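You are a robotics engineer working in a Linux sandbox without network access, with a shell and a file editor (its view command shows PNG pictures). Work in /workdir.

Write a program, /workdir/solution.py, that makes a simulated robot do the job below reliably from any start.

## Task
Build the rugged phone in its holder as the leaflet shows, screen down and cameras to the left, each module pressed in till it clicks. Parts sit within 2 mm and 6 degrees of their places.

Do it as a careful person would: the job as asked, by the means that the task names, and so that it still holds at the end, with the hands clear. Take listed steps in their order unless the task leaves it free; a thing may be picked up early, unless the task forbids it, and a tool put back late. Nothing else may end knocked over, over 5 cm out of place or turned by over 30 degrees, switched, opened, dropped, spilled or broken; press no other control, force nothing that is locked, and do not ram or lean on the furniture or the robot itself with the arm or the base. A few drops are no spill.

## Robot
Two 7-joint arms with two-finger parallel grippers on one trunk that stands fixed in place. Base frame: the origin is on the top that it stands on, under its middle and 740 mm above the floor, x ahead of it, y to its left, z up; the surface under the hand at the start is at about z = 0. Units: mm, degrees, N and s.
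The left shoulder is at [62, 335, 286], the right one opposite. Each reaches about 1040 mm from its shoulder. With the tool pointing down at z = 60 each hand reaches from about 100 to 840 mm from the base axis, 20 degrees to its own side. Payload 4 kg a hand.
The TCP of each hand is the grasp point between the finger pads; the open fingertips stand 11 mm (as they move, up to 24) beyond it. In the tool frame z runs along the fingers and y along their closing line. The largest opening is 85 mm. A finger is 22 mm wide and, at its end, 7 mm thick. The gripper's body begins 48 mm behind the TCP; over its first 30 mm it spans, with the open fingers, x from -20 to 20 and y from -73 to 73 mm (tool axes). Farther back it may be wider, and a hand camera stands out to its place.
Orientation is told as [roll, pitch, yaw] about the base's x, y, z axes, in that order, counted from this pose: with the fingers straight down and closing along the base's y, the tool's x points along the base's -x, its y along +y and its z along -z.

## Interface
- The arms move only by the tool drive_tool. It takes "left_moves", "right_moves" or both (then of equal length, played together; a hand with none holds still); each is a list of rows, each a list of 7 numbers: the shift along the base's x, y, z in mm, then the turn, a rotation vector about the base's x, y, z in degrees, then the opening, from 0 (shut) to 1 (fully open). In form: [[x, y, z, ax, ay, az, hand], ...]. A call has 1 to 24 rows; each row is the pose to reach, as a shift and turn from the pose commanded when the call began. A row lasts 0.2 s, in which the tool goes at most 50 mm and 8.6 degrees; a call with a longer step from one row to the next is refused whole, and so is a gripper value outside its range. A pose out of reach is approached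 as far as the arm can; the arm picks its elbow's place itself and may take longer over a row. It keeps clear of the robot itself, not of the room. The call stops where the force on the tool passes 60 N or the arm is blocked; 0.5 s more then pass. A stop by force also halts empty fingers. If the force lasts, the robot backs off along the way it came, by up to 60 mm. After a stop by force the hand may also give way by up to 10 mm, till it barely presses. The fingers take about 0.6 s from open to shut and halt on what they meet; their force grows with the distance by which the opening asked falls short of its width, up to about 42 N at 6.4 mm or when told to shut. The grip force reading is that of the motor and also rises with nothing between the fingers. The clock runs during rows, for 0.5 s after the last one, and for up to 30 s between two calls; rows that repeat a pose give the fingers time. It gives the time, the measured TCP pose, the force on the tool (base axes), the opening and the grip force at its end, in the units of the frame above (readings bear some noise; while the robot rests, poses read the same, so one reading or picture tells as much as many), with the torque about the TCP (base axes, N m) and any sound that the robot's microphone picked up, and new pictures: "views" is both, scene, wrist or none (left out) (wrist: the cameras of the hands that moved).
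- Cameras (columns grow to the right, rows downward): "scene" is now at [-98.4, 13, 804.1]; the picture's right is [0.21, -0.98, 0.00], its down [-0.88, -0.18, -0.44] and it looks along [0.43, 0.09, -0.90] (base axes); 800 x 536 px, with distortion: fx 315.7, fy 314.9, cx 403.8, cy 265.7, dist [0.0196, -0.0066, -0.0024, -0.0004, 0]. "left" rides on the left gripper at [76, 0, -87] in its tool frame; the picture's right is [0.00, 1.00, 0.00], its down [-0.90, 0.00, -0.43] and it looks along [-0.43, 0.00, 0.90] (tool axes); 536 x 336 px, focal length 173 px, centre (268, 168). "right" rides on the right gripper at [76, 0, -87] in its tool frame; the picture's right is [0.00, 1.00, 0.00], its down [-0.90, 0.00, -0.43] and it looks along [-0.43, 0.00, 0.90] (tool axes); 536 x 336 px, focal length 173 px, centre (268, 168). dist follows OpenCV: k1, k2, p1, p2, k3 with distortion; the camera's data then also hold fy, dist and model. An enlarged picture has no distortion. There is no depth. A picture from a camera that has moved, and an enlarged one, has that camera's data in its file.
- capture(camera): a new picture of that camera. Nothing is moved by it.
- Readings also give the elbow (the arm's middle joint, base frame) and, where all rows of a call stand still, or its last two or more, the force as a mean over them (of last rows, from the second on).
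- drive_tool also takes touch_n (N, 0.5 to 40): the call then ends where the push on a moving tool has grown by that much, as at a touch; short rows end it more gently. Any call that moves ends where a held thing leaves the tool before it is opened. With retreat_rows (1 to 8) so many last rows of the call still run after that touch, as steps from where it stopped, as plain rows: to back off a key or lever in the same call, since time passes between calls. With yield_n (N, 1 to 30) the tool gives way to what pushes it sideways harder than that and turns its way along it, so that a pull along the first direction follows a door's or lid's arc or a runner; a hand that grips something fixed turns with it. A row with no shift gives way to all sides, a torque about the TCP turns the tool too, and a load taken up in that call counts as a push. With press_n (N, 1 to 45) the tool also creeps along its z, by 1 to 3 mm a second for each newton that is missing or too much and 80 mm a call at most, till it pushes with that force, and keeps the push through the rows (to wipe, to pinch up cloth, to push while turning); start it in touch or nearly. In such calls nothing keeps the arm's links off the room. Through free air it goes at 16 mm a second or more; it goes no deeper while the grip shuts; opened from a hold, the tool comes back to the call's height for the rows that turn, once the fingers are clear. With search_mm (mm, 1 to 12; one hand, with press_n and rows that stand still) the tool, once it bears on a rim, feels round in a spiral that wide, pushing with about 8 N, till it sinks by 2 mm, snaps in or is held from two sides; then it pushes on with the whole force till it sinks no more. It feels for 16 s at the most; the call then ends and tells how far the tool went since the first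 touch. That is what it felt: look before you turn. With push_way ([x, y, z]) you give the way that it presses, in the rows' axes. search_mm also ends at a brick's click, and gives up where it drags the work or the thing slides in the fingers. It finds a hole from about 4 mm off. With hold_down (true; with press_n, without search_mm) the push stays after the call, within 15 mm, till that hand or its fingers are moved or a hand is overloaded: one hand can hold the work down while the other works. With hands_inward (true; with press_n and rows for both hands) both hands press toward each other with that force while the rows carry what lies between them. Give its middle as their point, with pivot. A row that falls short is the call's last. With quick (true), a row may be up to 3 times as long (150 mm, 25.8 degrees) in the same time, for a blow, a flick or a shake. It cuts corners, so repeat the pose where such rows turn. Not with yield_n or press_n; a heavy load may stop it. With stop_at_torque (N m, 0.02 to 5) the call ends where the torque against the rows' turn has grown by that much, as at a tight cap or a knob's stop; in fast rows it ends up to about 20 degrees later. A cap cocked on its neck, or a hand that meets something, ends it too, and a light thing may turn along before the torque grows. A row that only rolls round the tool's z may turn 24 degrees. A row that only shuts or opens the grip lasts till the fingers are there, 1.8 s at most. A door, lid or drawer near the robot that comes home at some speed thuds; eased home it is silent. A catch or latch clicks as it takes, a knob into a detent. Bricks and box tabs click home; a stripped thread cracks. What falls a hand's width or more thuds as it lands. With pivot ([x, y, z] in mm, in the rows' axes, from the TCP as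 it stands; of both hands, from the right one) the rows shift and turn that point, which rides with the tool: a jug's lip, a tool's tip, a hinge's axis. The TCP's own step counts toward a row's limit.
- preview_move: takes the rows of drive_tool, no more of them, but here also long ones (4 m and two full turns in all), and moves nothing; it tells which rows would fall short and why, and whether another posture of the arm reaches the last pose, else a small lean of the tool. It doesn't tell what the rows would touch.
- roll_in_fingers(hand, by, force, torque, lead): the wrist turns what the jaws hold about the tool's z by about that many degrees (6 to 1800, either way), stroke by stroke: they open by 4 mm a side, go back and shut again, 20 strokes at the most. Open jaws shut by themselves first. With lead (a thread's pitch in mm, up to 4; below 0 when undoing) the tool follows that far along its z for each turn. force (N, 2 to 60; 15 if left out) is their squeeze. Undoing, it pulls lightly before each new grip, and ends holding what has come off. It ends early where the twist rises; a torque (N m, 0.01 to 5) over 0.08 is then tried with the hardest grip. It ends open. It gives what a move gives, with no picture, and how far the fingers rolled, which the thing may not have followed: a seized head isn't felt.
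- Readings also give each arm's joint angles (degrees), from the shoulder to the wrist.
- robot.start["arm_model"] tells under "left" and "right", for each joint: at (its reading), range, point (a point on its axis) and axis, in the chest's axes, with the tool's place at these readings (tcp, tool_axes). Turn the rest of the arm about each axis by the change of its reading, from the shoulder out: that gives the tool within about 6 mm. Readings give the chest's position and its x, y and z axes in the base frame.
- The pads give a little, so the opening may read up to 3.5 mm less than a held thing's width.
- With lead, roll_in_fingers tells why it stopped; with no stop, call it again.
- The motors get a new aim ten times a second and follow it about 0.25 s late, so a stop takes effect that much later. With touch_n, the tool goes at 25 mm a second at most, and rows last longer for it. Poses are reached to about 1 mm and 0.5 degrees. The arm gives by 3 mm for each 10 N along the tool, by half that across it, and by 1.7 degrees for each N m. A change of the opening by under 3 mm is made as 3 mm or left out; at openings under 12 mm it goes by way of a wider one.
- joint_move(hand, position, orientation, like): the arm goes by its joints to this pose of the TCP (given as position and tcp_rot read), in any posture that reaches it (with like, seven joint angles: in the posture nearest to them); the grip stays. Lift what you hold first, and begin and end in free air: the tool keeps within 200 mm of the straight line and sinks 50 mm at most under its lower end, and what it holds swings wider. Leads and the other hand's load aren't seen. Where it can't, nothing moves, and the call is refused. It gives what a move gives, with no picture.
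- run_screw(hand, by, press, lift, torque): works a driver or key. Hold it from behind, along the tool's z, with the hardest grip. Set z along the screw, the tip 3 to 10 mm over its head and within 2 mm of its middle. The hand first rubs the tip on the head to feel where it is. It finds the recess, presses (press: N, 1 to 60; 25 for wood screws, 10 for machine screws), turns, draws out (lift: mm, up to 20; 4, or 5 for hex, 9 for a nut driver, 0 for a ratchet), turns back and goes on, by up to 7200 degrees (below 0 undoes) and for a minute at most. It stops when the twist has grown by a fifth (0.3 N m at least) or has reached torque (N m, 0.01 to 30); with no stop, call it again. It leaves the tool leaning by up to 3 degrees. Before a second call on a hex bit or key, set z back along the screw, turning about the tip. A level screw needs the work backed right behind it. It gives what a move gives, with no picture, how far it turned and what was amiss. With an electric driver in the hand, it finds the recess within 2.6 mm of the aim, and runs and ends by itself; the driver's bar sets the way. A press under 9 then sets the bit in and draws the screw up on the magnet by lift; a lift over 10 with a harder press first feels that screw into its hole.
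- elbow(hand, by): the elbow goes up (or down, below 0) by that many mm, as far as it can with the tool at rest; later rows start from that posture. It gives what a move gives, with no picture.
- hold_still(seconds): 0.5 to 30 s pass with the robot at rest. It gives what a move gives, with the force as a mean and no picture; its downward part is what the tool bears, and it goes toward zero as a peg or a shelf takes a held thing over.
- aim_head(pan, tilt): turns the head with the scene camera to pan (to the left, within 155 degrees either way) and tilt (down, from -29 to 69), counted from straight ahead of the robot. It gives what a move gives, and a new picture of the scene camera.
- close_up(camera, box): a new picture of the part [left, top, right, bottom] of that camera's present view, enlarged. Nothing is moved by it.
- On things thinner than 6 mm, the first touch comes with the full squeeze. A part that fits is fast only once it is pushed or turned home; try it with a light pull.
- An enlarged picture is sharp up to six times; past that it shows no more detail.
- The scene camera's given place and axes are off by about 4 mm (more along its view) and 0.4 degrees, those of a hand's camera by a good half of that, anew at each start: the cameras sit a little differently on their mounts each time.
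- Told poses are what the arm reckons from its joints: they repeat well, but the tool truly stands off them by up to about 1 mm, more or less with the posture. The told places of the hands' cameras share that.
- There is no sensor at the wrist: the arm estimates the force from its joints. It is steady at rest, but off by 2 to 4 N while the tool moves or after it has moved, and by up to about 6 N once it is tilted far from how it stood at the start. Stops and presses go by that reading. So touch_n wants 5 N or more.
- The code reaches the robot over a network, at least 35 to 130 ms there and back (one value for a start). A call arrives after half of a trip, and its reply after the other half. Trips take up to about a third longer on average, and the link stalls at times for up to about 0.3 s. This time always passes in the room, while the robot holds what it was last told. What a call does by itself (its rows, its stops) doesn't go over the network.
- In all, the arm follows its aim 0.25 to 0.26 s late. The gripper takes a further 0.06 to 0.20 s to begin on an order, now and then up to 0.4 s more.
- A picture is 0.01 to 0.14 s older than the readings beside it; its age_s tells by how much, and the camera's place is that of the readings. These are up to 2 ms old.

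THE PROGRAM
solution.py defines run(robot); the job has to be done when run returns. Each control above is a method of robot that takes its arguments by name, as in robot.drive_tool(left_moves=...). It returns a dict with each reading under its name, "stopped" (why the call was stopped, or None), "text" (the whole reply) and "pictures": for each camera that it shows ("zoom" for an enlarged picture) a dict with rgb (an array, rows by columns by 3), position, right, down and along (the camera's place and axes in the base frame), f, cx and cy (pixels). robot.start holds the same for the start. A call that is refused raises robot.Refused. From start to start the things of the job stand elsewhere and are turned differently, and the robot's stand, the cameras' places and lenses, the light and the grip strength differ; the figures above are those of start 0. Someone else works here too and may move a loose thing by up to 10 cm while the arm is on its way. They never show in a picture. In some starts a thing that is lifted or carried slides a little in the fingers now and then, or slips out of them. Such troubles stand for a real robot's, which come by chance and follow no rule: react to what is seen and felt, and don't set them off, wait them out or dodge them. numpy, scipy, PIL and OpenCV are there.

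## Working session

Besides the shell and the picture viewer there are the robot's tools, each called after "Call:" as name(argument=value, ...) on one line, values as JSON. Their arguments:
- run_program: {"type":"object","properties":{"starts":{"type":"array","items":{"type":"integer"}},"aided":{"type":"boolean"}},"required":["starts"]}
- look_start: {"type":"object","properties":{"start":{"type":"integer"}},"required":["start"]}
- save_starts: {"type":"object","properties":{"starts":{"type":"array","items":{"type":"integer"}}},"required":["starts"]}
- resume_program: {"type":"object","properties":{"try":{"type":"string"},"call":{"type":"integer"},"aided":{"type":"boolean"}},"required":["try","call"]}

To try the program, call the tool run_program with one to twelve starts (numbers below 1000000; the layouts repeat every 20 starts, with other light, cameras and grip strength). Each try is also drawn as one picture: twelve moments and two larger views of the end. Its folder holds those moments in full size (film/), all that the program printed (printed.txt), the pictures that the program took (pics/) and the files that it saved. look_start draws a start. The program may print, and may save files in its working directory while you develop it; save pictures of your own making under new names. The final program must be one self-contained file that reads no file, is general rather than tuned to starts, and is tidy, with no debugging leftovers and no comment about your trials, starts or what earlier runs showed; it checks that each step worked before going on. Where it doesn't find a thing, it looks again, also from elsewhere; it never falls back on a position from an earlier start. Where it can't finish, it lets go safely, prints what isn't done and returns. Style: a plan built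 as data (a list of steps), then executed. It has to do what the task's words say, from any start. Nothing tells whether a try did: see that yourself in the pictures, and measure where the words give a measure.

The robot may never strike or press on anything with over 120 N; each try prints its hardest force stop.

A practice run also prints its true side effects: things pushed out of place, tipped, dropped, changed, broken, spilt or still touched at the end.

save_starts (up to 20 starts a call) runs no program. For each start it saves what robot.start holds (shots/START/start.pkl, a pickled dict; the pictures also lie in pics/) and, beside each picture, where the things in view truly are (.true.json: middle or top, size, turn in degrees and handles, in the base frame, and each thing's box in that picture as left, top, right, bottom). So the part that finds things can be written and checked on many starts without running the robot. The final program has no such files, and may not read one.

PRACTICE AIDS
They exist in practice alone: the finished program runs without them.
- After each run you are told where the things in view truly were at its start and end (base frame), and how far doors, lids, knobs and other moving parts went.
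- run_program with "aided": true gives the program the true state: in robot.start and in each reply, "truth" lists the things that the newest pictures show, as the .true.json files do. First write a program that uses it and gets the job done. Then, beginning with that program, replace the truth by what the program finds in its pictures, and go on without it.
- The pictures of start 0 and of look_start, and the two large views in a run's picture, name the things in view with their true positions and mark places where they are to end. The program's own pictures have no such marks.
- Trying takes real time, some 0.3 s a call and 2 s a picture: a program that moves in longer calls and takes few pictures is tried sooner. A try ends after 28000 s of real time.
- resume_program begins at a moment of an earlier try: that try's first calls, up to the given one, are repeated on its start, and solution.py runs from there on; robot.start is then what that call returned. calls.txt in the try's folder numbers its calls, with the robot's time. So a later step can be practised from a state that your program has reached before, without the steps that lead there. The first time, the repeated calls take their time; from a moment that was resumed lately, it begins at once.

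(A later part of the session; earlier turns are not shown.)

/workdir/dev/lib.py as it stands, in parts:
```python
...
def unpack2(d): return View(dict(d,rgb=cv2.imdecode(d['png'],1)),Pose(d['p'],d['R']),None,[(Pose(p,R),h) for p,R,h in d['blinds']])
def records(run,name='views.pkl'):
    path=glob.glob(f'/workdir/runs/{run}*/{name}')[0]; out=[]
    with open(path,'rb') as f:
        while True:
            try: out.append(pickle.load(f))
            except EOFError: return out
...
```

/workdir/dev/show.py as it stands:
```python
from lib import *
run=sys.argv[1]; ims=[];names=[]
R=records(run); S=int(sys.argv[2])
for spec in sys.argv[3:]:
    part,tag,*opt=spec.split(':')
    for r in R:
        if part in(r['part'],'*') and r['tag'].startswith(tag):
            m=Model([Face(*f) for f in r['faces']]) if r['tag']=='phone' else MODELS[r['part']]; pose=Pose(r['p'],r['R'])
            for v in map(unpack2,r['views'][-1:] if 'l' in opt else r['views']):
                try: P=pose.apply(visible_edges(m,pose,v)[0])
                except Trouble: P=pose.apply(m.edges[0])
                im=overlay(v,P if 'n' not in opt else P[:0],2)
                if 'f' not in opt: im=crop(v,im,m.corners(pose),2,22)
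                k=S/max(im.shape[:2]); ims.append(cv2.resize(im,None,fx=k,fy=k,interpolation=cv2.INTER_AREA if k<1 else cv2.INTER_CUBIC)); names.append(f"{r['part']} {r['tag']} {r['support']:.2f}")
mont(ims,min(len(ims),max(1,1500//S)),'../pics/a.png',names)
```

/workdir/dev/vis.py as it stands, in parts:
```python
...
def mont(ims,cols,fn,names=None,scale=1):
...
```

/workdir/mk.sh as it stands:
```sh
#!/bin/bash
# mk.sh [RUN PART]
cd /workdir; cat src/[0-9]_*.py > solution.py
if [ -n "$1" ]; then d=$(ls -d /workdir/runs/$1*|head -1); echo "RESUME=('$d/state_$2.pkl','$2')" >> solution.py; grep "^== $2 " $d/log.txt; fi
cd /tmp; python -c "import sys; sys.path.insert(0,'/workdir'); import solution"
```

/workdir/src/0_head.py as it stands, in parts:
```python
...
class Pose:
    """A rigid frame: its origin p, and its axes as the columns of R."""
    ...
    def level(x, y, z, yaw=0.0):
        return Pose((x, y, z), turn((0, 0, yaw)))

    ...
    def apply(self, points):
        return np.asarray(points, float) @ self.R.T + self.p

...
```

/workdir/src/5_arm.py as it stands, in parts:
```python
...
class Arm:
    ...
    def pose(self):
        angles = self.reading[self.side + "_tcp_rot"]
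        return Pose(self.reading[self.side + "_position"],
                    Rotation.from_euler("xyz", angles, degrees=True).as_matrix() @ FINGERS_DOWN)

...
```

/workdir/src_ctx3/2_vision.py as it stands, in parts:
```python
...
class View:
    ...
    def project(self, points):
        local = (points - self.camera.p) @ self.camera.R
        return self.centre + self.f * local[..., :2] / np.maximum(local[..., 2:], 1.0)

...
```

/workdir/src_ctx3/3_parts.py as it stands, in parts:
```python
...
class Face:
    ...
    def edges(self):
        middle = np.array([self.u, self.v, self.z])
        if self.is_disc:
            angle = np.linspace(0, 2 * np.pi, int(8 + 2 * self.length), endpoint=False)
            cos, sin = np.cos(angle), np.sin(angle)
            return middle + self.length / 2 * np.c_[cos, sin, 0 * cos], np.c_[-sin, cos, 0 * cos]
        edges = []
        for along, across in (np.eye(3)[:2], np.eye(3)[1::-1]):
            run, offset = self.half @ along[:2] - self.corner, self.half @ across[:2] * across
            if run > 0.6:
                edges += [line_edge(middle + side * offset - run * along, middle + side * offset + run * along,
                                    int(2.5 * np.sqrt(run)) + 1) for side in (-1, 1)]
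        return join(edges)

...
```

```bash
cd /workdir; grep -v -e first -e '^==' -e gripped runs/015_start15/log.txt | cut -c1-150 | sed -e 's/\[3[0-9.]* [0-9.]* 20.00 | .*$//' 
```

```text
survey 55 {'holder': (373, 33, 89), 'frame': (257, 85, -93), 'cover': (474, 11, -104), 'grip': (391, -304, 64), 'motor': (360, 270, 8), 'shield': (480
71 frame second r (256.2 84.9 13.20 y-94.0 t0.1) s=0.99   
80 frame phone r (373.5 30.5 18.75 y-90.1 t0.2) s=0.87   
82 frame in hand r (372.5 31.5 38.28 y-90.0 t0.9) s=0.98 [0.14 -0.28 0.66 | -0.7 0.0 -0.0] 
86 frame down r  [-0.26 -0.16 -0.20 | 0.0 0.1 -0.1] [0.  0.  1.5] [0. 0. 0.] w64.0 g19 F[-0.5 -3.3  2.4] 
89 frame seated r (373.1 30.3 20.00 y-90.0 t0.2) s=0.97 [1.01 0.42 0.00 | -0.1 0.2 0.0]  
frame press [0.4 0.1] 0.5:12 
105 antenna second l (483.2 261.5 13.07 y-101.0 t0.1) s=0.96   
121 antenna phone l (372.8 30.4 19.84 y-90.0 t0.3) s=0.92   
121 antenna in hand l (390.2 98.4 42.11 y-90.0 t0.3) s=1.00 [0.66 0.02 0.03 | -0.3 0.1 0.1] 
130 antenna down l  [0.32 0.09 -0.42 | -0.1 -0.3 -0.0] [0.   0.   2.08] [ 0.11  0.48 -0.4 ] w8.2 g32 F[-0.6 -5.   0.2] 
132 antenna seated l (390.5 98.4 25.00 y-90.1 t0.4) s=1.00 [-0.49 0.01 1.00 | 0.4 0.0 -0.0]  
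antenna press [0.7 0.6] -0.7:8 0.3:14snap 0.4:18 
145 earpiece second l (425.0 318.0 12.46 y-101.5 t0.4) s=0.95   
156 earpiece phone l (373.3 30.5 20.22 y-90.1 t0.1) s=0.99   
156 earpiece in hand l (373.0 98.5 41.78 y-90.3 t0.4) s=0.79 [0.23 0.14 -0.09 | 0.3 -0.2 -0.2] 
160 earpiece down l  [0.03 -0.03 -0.30 | -0.2 -0.1 0.2] [0.  0.  1.5] [0. 0. 0.] w8.2 g32 F[-0.8  0.1  1.1] 
163 earpiece seated l (372.9 97.9 25.00 y-90.2 t0.6) s=0.99 [0.05 -0.27 1.00 | 0.6 -0.1 -0.1]  
earpiece press [0.4 0.8] -1.0:9 -0.8:15 -0.5:22 0.5:26snap 0.5:31 
177 motor second l (359.8 270.4 14.06 y-90.1 t0.0) s=0.99   
189 motor phone l (373.3 30.4 20.44 y-90.1 t0.3) s=0.96   
189 motor in hand l (355.1 98.4 42.26 y-90.1 t0.6) s=1.00 [0.06 0.15 -0.08 | -0.5 0.1 0.0] 
196 motor down l  [-0.06 0.08 -0.11 | -0.1 -0.0 0.0] [0.   0.   1.69] [ 0.12 -0.02 -0.43] w9.0 g28 F[-0.4 -0.6 -1.1] 
198 motor seated l (354.3 97.3 25.00 y-90.1 t0.9) s=1.00 [0.67 -0.67 1.00 | -0.9 0.1 -0.0]  
motor press [0.5 0.9] -1.1:9 0.2:14snap 0.3:21 
217 board second r (400.2 -191.8 12.78 y-116.7 t0.1) s=0.80   
228 board phone r (373.0 29.7 20.25 y-89.8 t0.2) s=0.93   
228 board in hand r (372.3 65.9 42.03 y-90.2 t0.4) s=0.75 [0.27 0.11 -0.29 | -0.3 -0.0 -0.0] 
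238 board down r  [-0.73 0.44 -0.07 | -0.1 -0.0 -0.1] [0.   0.   3.43] [ 0.19 -0.35 -0.52] w51.9 g19 F[-1.   0.1  0.7] 
240 board seated r (372.3 65.6 25.00 y-89.0 t0.1) s=0.79 [-0.57 -0.54 1.00 | -0.0 0.1 0.8]  
board press [1.0 0.4] -1.0:8 -0.9:14 -0.7:19 -0.2:22snap 0.1:28 
261 speaker second l (352.6 166.6 13.73 y-92.7 t0.5) s=0.89   
277 speaker phone l (373.1 29.9 20.13 y-89.8 t0.6) s=0.85   
277 speaker in hand l (359.3 -28.9 42.07 y-90.0 t0.7) s=0.89 [0.36 -0.65 0.30 | -0.7 0.1 -0.1] 
287 speaker down l  [0.02 0.28 0.21 | 0.2 -0.3 0.3] [0.  0.  1.5] [ 0.58  0.03 -0.25] w20.7 g18 F[-4.1 -1.8  1.5] 
290 speaker seated l (360.2 -28.8 25.00 y-90.2 t0.3) s=0.88 [0.18 -0.08 1.00 | -0.1 0.3 -0.4]  
speaker press [0.6 0.3] -1.1:7 -0.9:13 -0.8:19 0.5:23snap 0.6:29 
305 charge second l (487.0 313.3 12.43 y-90.0 t0.7) s=0.88   
316 charge phone l (372.8 29.7 19.89 y-89.7 t0.2) s=0.80   
316 charge in hand l (386.4 -28.4 41.93 y-90.1 t3.4) s=0.79 [0.28 0.20 0.09 | -3.3 -0.6 -0.1] 
323 charge down l  [-0.19 -0.24 -0.27 | 0.1 -0.0 0.0] [0.  0.  4.3] [-0.28  0.25  0.03] w20.7 g19 F[-1.1 -3.2 -1. ] 
325 charge seated l (386.0 -28.8 25.00 y-90.5 t0.8) s=0.76 [0.16 -0.13 1.00 | 0.7 0.2 -0.8]  
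charge press [0.8 0.5] -0.8:8 -0.6:13 -0.2:17 0.1:22 0.8:26snap 0.9:32 
341 card second l (355.7 218.5 12.40 y-88.8 t0.3) s=0.97   
353 card phone l (373.2 29.7 20.29 y-89.9 t0.1) s=0.88   
353 card in hand l (355.6 61.4 44.19 y-89.6 t0.3) s=0.99 [-0.00 0.01 0.01 | 0.3 0.1 0.1] 
361 card down l  [0.06 0.15 0.18 | 0.1 -0.1 0.1] [0.   0.   1.67] [ 0.26 -0.42 -0.66] w14.0 g17 F[-1.5 -0.3 -0.4] 
364 card seated l (356.6 60.9 27.00 y-90.1 t0.2) s=1.00 [0.21 0.55 1.00 | 0.2 0.1 -0.1]  
card press [0.6 0.3] -0.1:7 0.2:13 0.5:20 1.5:23snap 1.7:29 
388 shield second r (480.0 209.8 12.23 y-96.1 t0.6) s=0.67   
401 shield phone r (373.2 30.0 20.29 y-90.0 t0.5) s=0.87   
401 shield in hand r (390.4 60.7 43.94 y-89.9 t0.5) s=1.00 [0.07 0.32 -0.10 | -0.6 0.2 0.0] 
412 shield down r  [0.29 0.40 -0.07 | 0.0 -0.0 -0.2] [0.  0.  1.5] [-0.16  0.42 -0.14] w14.0 g17 F[-1.1  0.1 -0.2] 
414 shield seated r (389.7 61.8 27.00 y-89.9 t0.3) s=0.98 [-0.34 -0.68 1.00 | -0.3 -0.1 0.1]  
shield press [0.1 0.3] -0.1:6 0.1:11 0.4:17 0.6:21 1.7:27snap 1.8:32 
430 small second r (476.3 157.8 12.46 y-93.9 t0.4) s=0.96   
440 small phone r (373.4 30.7 20.18 y-90.0 t0.4) s=0.85   
440 small in hand r (389.7 81.0 43.81 y-89.5 t1.1) s=0.96 [0.17 0.26 0.15 | 0.9 -0.1 0.3] 
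444 small down r  [0.21 -0.03 -0.31 | -0.2 -0.1 0.0] [0.   0.   3.88] [0. 0. 0.] w9.0 g28 F[-3.1 -0.6 -0.9] 
447 small seated r (389.1 82.0 27.00 y-90.3 t0.3) s=0.96 [-0.30 -0.33 1.00 | 0.2 0.3 -0.3]  
small press [-0.3 0.1] 0.8:3snap 1.0:8 
468 medium second l (363.2 322.5 12.69 y-101.4 t0.6) s=0.89   
478 medium phone l (373.3 30.5 20.13 y-90.0 t0.2) s=0.84   
478 medium in hand l (373.6 82.3 44.23 y-91.1 t0.5) s=0.80 [0.17 -0.23 0.01 | -0.4 -0.0 -1.3] 
487 medium down l  [-0.19 0.07 -0.00 | -0.1 0.0 0.2] [0. 0. 3.] [-0.22 -0.18 -0.  ] w10.9 g21 F[-0.3 -1.6 -0.2] 
490 medium seated l (373.4 81.4 27.00 y-88.8 t0.3) s=0.97 [0.04 0.20 1.00 | 0.1 -0.3 1.1]  
medium press [0.1 -0.3] 0.6:5snap 0.9:11 
509 large second r (421.7 265.9 13.25 y-95.4 t0.3) s=0.99   
522 large phone r (373.2 30.3 20.14 y-89.9 t0.2) s=0.82   
522 large in hand r (355.9 81.2 44.28 y-89.9 t0.2) s=0.96 [-0.05 -0.08 0.07 | 0.2 -0.2 0.0] 
526 large down r  [0.19 -0.16 -0.11 | 0.2 -0.1 -0.1] [0.   0.   2.29] [0. 0. 0.] w12.9 g19 F[-0.4  0.4 -0.5] 
529 large seated r (355.9 80.7 27.00 y-90.0 t0.3) s=0.97 [0.69 -0.35 1.00 | 0.3 -0.0 -0.0]  
large press [-0.7 1.0] -0.3:5 0.0:9 1.2:12snap 1.3:17 
545 cell second r (325.5 -153.3 12.93 y-118.1 t0.5) s=0.91   
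555 cell phone r (373.3 30.3 19.87 y-90.0 t0.2) s=0.85   
555 cell in hand r (373.0 11.8 40.99 y-89.9 t0.2) s=0.79 [0.32 0.20 -0.31 | 0.2 0.2 0.3] 
561 cell down r  [0.22 0.10 -0.30 | -0.1 0.1 -0.1] [0.  0.  1.5] [ 0.28  0.19 -0.21] w48.0 g19 F[-1.8 -1.2  0.2] 
564 cell seated r (373.6 12.5 25.00 y-90.0 t0.3) s=0.97 [-0.18 0.23 1.00 | -0.3 0.1 -0.0]  
cell press [0.4 0.7] -1.5:8 -1.0:14snap -0.3:19 
576 ribbon second r (345.3 -280.6 13.27 y-119.4 t0.1) s=0.97   
589 ribbon phone r (373.3 30.2 19.98 y-89.9 t0.5) s=0.81   
589 ribbon in hand r (385.3 11.9 44.24 y-90.0 t0.7) s=0.96 [0.01 0.30 0.28 | -0.6 -0.3 0.1] 
594 ribbon down r  [-0.03 -0.03 -0.21 | -0.1 0.2 0.1] [0.   0.   2.19] [0. 0. 0.] w9.0 g29 F[-1.3 -0.3  0.2] 
596 ribbon seated r (385.4 12.6 27.00 y-90.0 t0.0) s=0.98 [-0.68 0.06 1.00 | 0.0 -0.0 -0.1]  
ribbon press [0.2 0.7] 1.1:4snap 1.3:10 
614 link second l (417.9 208.4 12.71 y-94.5 t0.4) s=0.76   
630 link phone l (373.4 30.2 20.36 y-89.9 t0.6) s=0.79   
630 link in hand l (359.0 41.0 44.21 y-89.6 t1.5) s=0.98 [-0.43 0.08 0.04 | 0.3 1.5 0.3] 
635 link down l  [-0.25 0.08 -0.32 | 0.2 0.0 0.1] [0.   0.   2.25] [0. 0. 0.] w10.1 g19 F[ 0.1 -0.4 -1.3] 
638 link seated l (359.4 40.6 27.00 y-90.4 t0.8) s=0.98 [0.34 0.00 1.00 | -0.3 0.8 -0.5]  
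link press [0.7 -0.8] -0.2:6 0.1:12 0.3:19 1.5:24snap 1.5:28 
655 coil second l (287.2 -218.7 13.75 y-115.2 t0.3) s=0.92   
666 coil phone l (373.3 29.7 19.99 y-89.8 t0.3) s=0.75   
666 coil in hand l (363.9 7.2 48.35 y-90.0 t0.5) s=0.82 [-0.17 0.50 0.44 | 0.1 0.5 0.1] 
670 coil down l  [0.12 0.05 -0.39 | -0.0 -0.0 0.2] [0.   0.   2.71] [0. 0. 0.] w26.1 g19 F[-0.5 -0.9 -0.3] 
673 coil seated l (363.0 5.5 31.00 y-90.1 t0.2) s=0.82 [0.24 -0.35 1.00 | -0.2 -0.0 -0.3]  
coil press [0.1 0.7] -0.7:7 -0.5:12 -0.3:18 0.1:25 1.3:29snap 1.3:36 
694 cover second r (473.2 10.0 0.10 y-102.7 t0.2) s=0.93   
710 cover phone r (373.5 29.7 19.79 y-89.8 t0.1) s=0.79   
712 cover in hand r (373.6 29.5 41.59 y-89.9 t0.2) s=0.91 [-0.30 0.38 -0.24 | -0.0 0.3 -0.1] 
720 cover down r  [0.02 0.15 0.10 | 0.0 0.2 0.1] [0.  0.  1.5] [ 0.42 -0.24 -0.49] w64.0 g19 F[-0.3 -0.2 -0.8] 
723 cover seated r (373.5 29.2 25.00 y-89.9 t0.1) s=0.89 [0.62 0.13 1.00 | -0.1 0.0 -0.1]  
cover press [0.7 0.5] -2.0:9 -1.8:15 -1.7:21 -0.5:24snap -0.4:28 
738 grip second r (391.5 -304.3 14.32 y-116.1 t0.3) s=0.75   
750 grip phone r (373.3 30.2 20.42 y-90.0 t0.1) s=0.88   
750 grip in hand r (373.3 4.3 55.17 y-89.8 t0.7) s=0.92 [-2.39 0.38 0.65 | -0.0 0.6 0.1] 
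757 grip down r  [0.31 -0.14 0.39 | 0.1 0.0 -0.3] [0.   0.   1.87] [-0.25 -0.15 -0.08] w17.9 g19 F[-2.4  0.8  1.5] 
759 grip seated r (372.8 0.5 37.00 y-89.7 t0.5) s=1.00 [1.46 -0.45 1.00 | -0.0 -0.5 0.3]  
```

```bash
cd /workdir/dev; python show.py 015 480 grip:second grip:in grip:seated cover:seated; grep "^== " ../runs/015_start15/log.txt | tr '\n' ';'
```

```text
== frame call 22 real 55;== antenna call 48 real 82;== earpiece call 82 real 110;== motor call 112 real 134;== board call 142 real 158;== speaker call 176 real 189;== charge call 213 real 221;== card call 245 real 248;== shield call 278 real 278;== small call 315 real 318;== medium call 342 real 337;== large call 372 real 366;== cell call 403 real 393;== ribbon call 432 real 418;== link call 460 real 440;== coil call 494 real 470;== cover call 525 real 500;== grip call 562 real 536;
```

View /workdir/pics/a.png

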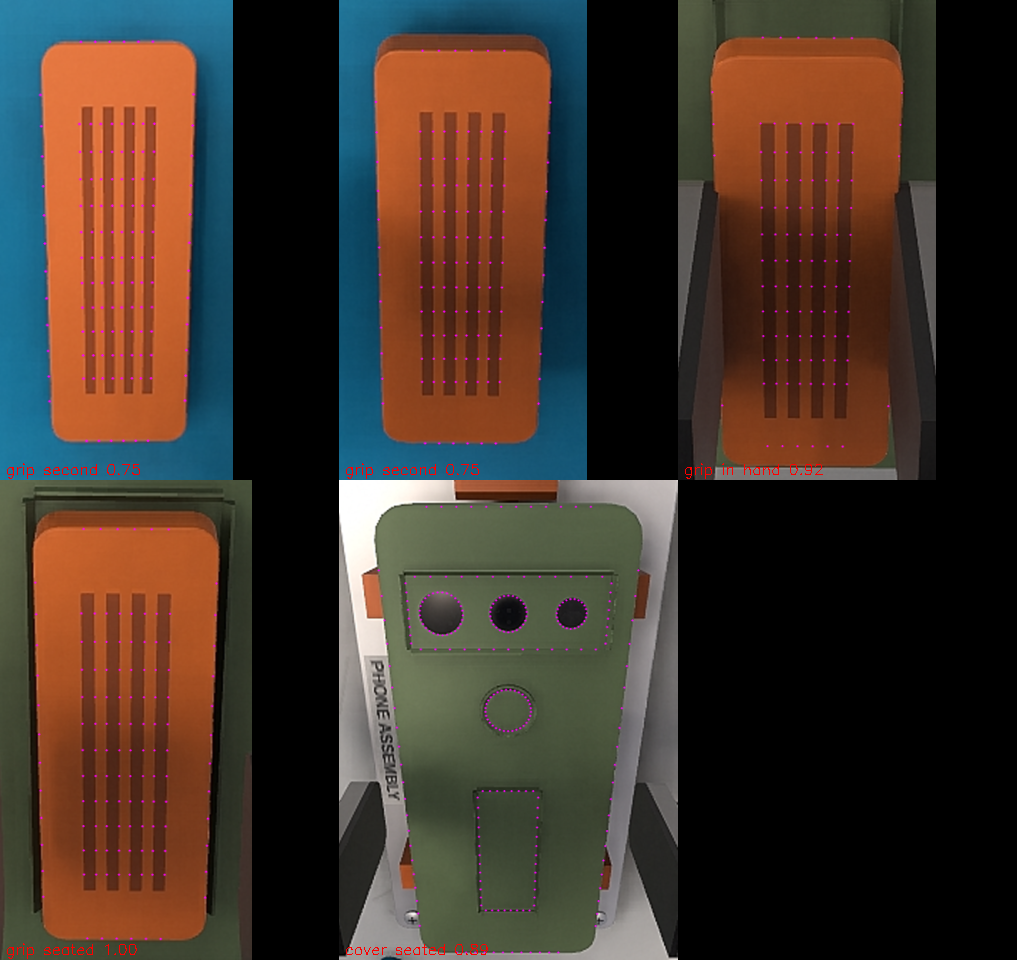

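```bash
cd /workdir; sed -i 's/            if run > 0.6:/            if run > 0.1:/' src/3_parts.py; ./mk.sh 015 grip
```

```text
== grip call 562 real 536
```

Call:
resume_program(try="015_start15", call=562)

```text
start 15: the program ran to its end; ended at 845 s after 92 calls; force stops 0; side effects: none; picture: runs/016_start15/film.png
truly, at the start (base frame, mm): screen frame middle [256.0, 85.0, 16.0], turned -94.0 degrees; vibration coin motor middle [360.0, 270.0, 15.0], turned -99.0 degrees; earpiece middle [425.0, 318.0, 16.0], turned -101.0 degrees; antenna block middle [483.0, 261.0, 16.0], turned -101.0 degrees; main board middle [400.0, -192.0, 16.0], turned -117.0 degrees; charge board middle [487.0, 313.0, 16.0], turned -90.0 degrees; loudspeaker middle [352.0, 167.0, 16.0], turned -93.0 degrees; copper shield middle [480.0, 209.0, 15.0], turned -96.0 degrees; card module middle [356.0, 218.0, 15.0], turned -89.0 degrees; large camera middle [422.0, 266.0, 17.0], turned -95.0 degrees; medium camera middle [364.0, 322.0, 16.0], turned -102.0 degrees; phone cell middle [326.0, -153.0, 17.0], turned -118.0 degrees; charging coil middle [287.0, -219.0, 14.0], turned -115.0 degrees; red power link middle [417.0, 208.0, 17.0], turned -95.0 degrees; orange bridge ribbon middle [345.0, -281.0, 17.0], turned -119.0 degrees; green back cover middle [473.0, 10.0, 7.0], turned -103.0 degrees
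truly, at the end (base frame, mm): screen frame middle [373.0, 30.0, 23.0], turned -90.0 degrees; vibration coin motor middle [355.0, 97.0, 26.0], turned -99.0 degrees; earpiece middle [373.0, 97.0, 27.0], turned -90.0 degrees; antenna block middle [391.0, 97.0, 27.0], turned -90.0 degrees; main board middle [373.0, 65.0, 27.0], turned -90.0 degrees; charge board middle [386.0, -29.0, 27.0], turned -90.0 degrees; loudspeaker middle [360.0, -29.0, 27.0], turned -90.0 degrees; copper shield middle [390.0, 61.0, 27.0], turned -90.0 degrees; card module middle [356.0, 61.0, 27.0], turned -90.0 degrees; large camera middle [356.0, 80.0, 29.0], turned -90.0 degrees; medium camera middle [373.0, 81.0, 29.0], turned -89.0 degrees; phone cell middle [373.0, 12.0, 28.0], turned -90.0 degrees; red power link middle [359.0, 40.0, 29.0], turned -91.0 degrees; green back cover middle [373.0, 30.0, 31.0], turned -90.0 degrees; camera window middle [373.0, 81.0, 38.0], turned -90.0 degrees; fingerprint reader middle [373.0, 54.0, 38.0], turned -101.0 degrees
```

```bash
cd /workdir; grep -v -e first -e '^==' -e gripped runs/016_start15/log.txt | cut -c1-150 | sed -e 's/\[3[0-9.]* [0-9.]* 20.00 | .*$//'; cat runs/016_start15/printed.txt; ls runs/016_start15/film
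```

```text
738 grip second r (391.4 -304.4 13.79 y-116.1 t0.3) s=1.00   
749 grip phone r (373.4 30.4 20.08 y-90.2 t0.4) s=0.82   
749 grip in hand r (373.6 2.4 54.33 y-89.8 t0.5) s=1.00 [-0.35 -0.10 0.51 | 0.1 -0.5 -0.1] 
755 grip down r  [-0.13 -0.03 -0.00 | -0.2 0.0 0.1] [0.  0.  1.5] [ 0.09  0.09 -0.35] w17.9 g19 F[-0.3 -1.3  0. ] 
758 grip seated r (373.3 2.0 37.00 y-90.4 t0.4) s=1.00 [0.39 0.09 1.00 | 0.1 -0.4 -0.1]  
grip press [0.3 0.5] -1.4:6 -1.1:12 -0.2:16snap -0.1:22 
777 reader second l (414.3 162.6 12.85 y-90.1 t0.7) s=1.00   
788 reader phone l (373.6 30.2 20.72 y-90.0 t0.6) s=0.94   
788 reader in hand l (373.9 53.9 54.30 y-90.1 t0.7) s=1.00 [0.02 0.49 0.03 | 0.7 0.3 -0.0] 
795 reader down l  [0.03 -0.08 -0.20 | 0.1 0.2 0.1] [0.  0.  1.5] [-0.06 -0.26 -0.21] w11.7 g18 F[-2.3 -3.   0.5] 
797 reader seated l (373.7 54.7 37.00 y-90.0 t0.6) s=1.00 [-0.05 0.02 1.00 | -0.1 0.6 0.0]  
reader press [0.3 -0.0] -0.6:6 0.7:10snap 0.8:16 
813 window second l (271.0 -280.4 13.49 y-113.3 t0.3) s=0.96   
825 window phone l (373.1 29.8 20.05 y-90.1 t0.4) s=0.78   
825 window in hand l (374.0 81.5 54.39 y-90.2 t0.3) s=0.95 [0.01 0.15 0.19 | -0.1 0.1 -0.1] 
829 window down l  [-0.17 -0.13 -0.30 | -0.1 0.0 0.1] [0.  0.  1.5] [0. 0. 0.] w17.9 g19 F[-0.6 -2.1  1.3] 
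832 window seated l (372.9 80.9 37.00 y-90.2 t0.3) s=0.97 [-0.04 -0.21 1.00 | -0.2 0.2 -0.1]  
window press [0.7 0.7] -0.9:10 -0.7:16 0.4:18snap 0.5:25 
00_0s.png
01_26s.png
02_92s.png
03_118s.png
04_151s.png
05_210s.png
06_261s.png
07_359s.png
08_451s.png
09_556s.png
10_763s.png
11_845s.png
```

View /workdir/runs/016_start15/film.png

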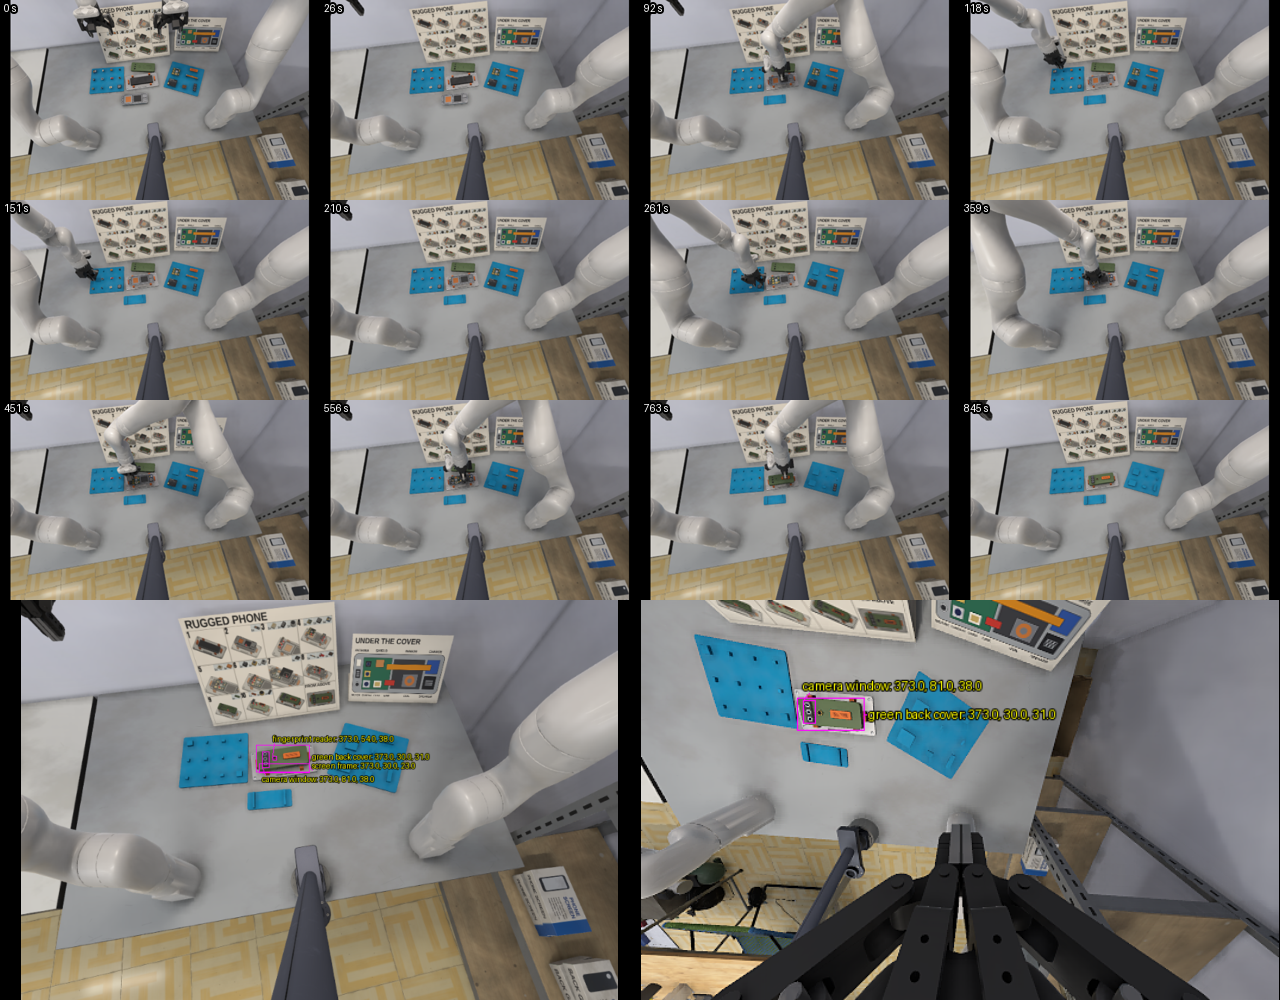

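```bash
cd /workdir/dev; python show.py 015 750 frame:phone:f antenna:phone:f
```

```text
(no output)
```

View /workdir/pics/a.png

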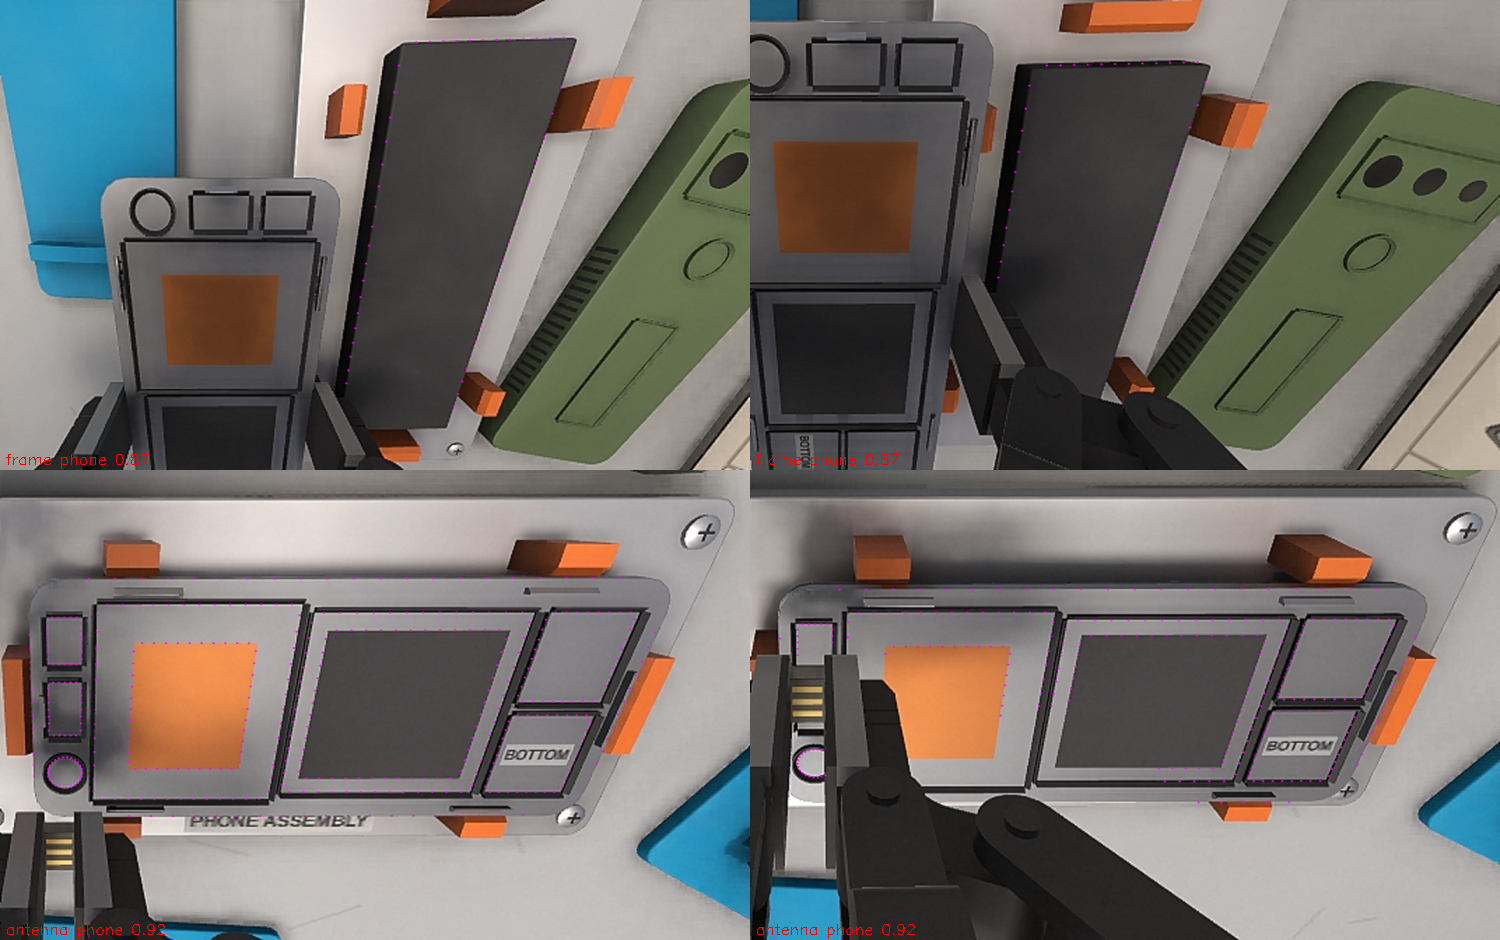

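```bash
cd /workdir/dev; cat > o1.py <<'E'
from lib import *
from vis import grid as vgrid
R=records('015')+records('016')
def orth(part,tag,pose,z,w,h,res,k=0):
    r=[r for r in R if r['part']==part and r['tag'].startswith(tag)][0]; v=unpack2(r['views'][k])
    xs=(np.arange(int(w/res))+.5)*res-w/2; ys=h/2-(np.arange(int(h/res))+.5)*res
    P=pose.apply(np.stack(np.broadcast_arrays(xs[None],ys[:,None],z),-1)); q=v.project(P).astype(np.float32)-.5
    return vgrid(cv2.remap(v.rgb,q[...,0],q[...,1],cv2.INTER_CUBIC),res)
ph=Pose.level(373.2,30.2,0,-90)
ims=[orth('frame','phone',Pose.level(256.2,84.9,0,-94),13,160,80,.22),orth('grip','phone',ph,37.4,160,80,.22),orth('cover','phone',ph,31,160,80,.22),orth('ribbon','phone',ph,31,160,80,.22)]
mont(ims,2,'../pics/a.png')
E
python o1.py
```

```text
(no output)
```

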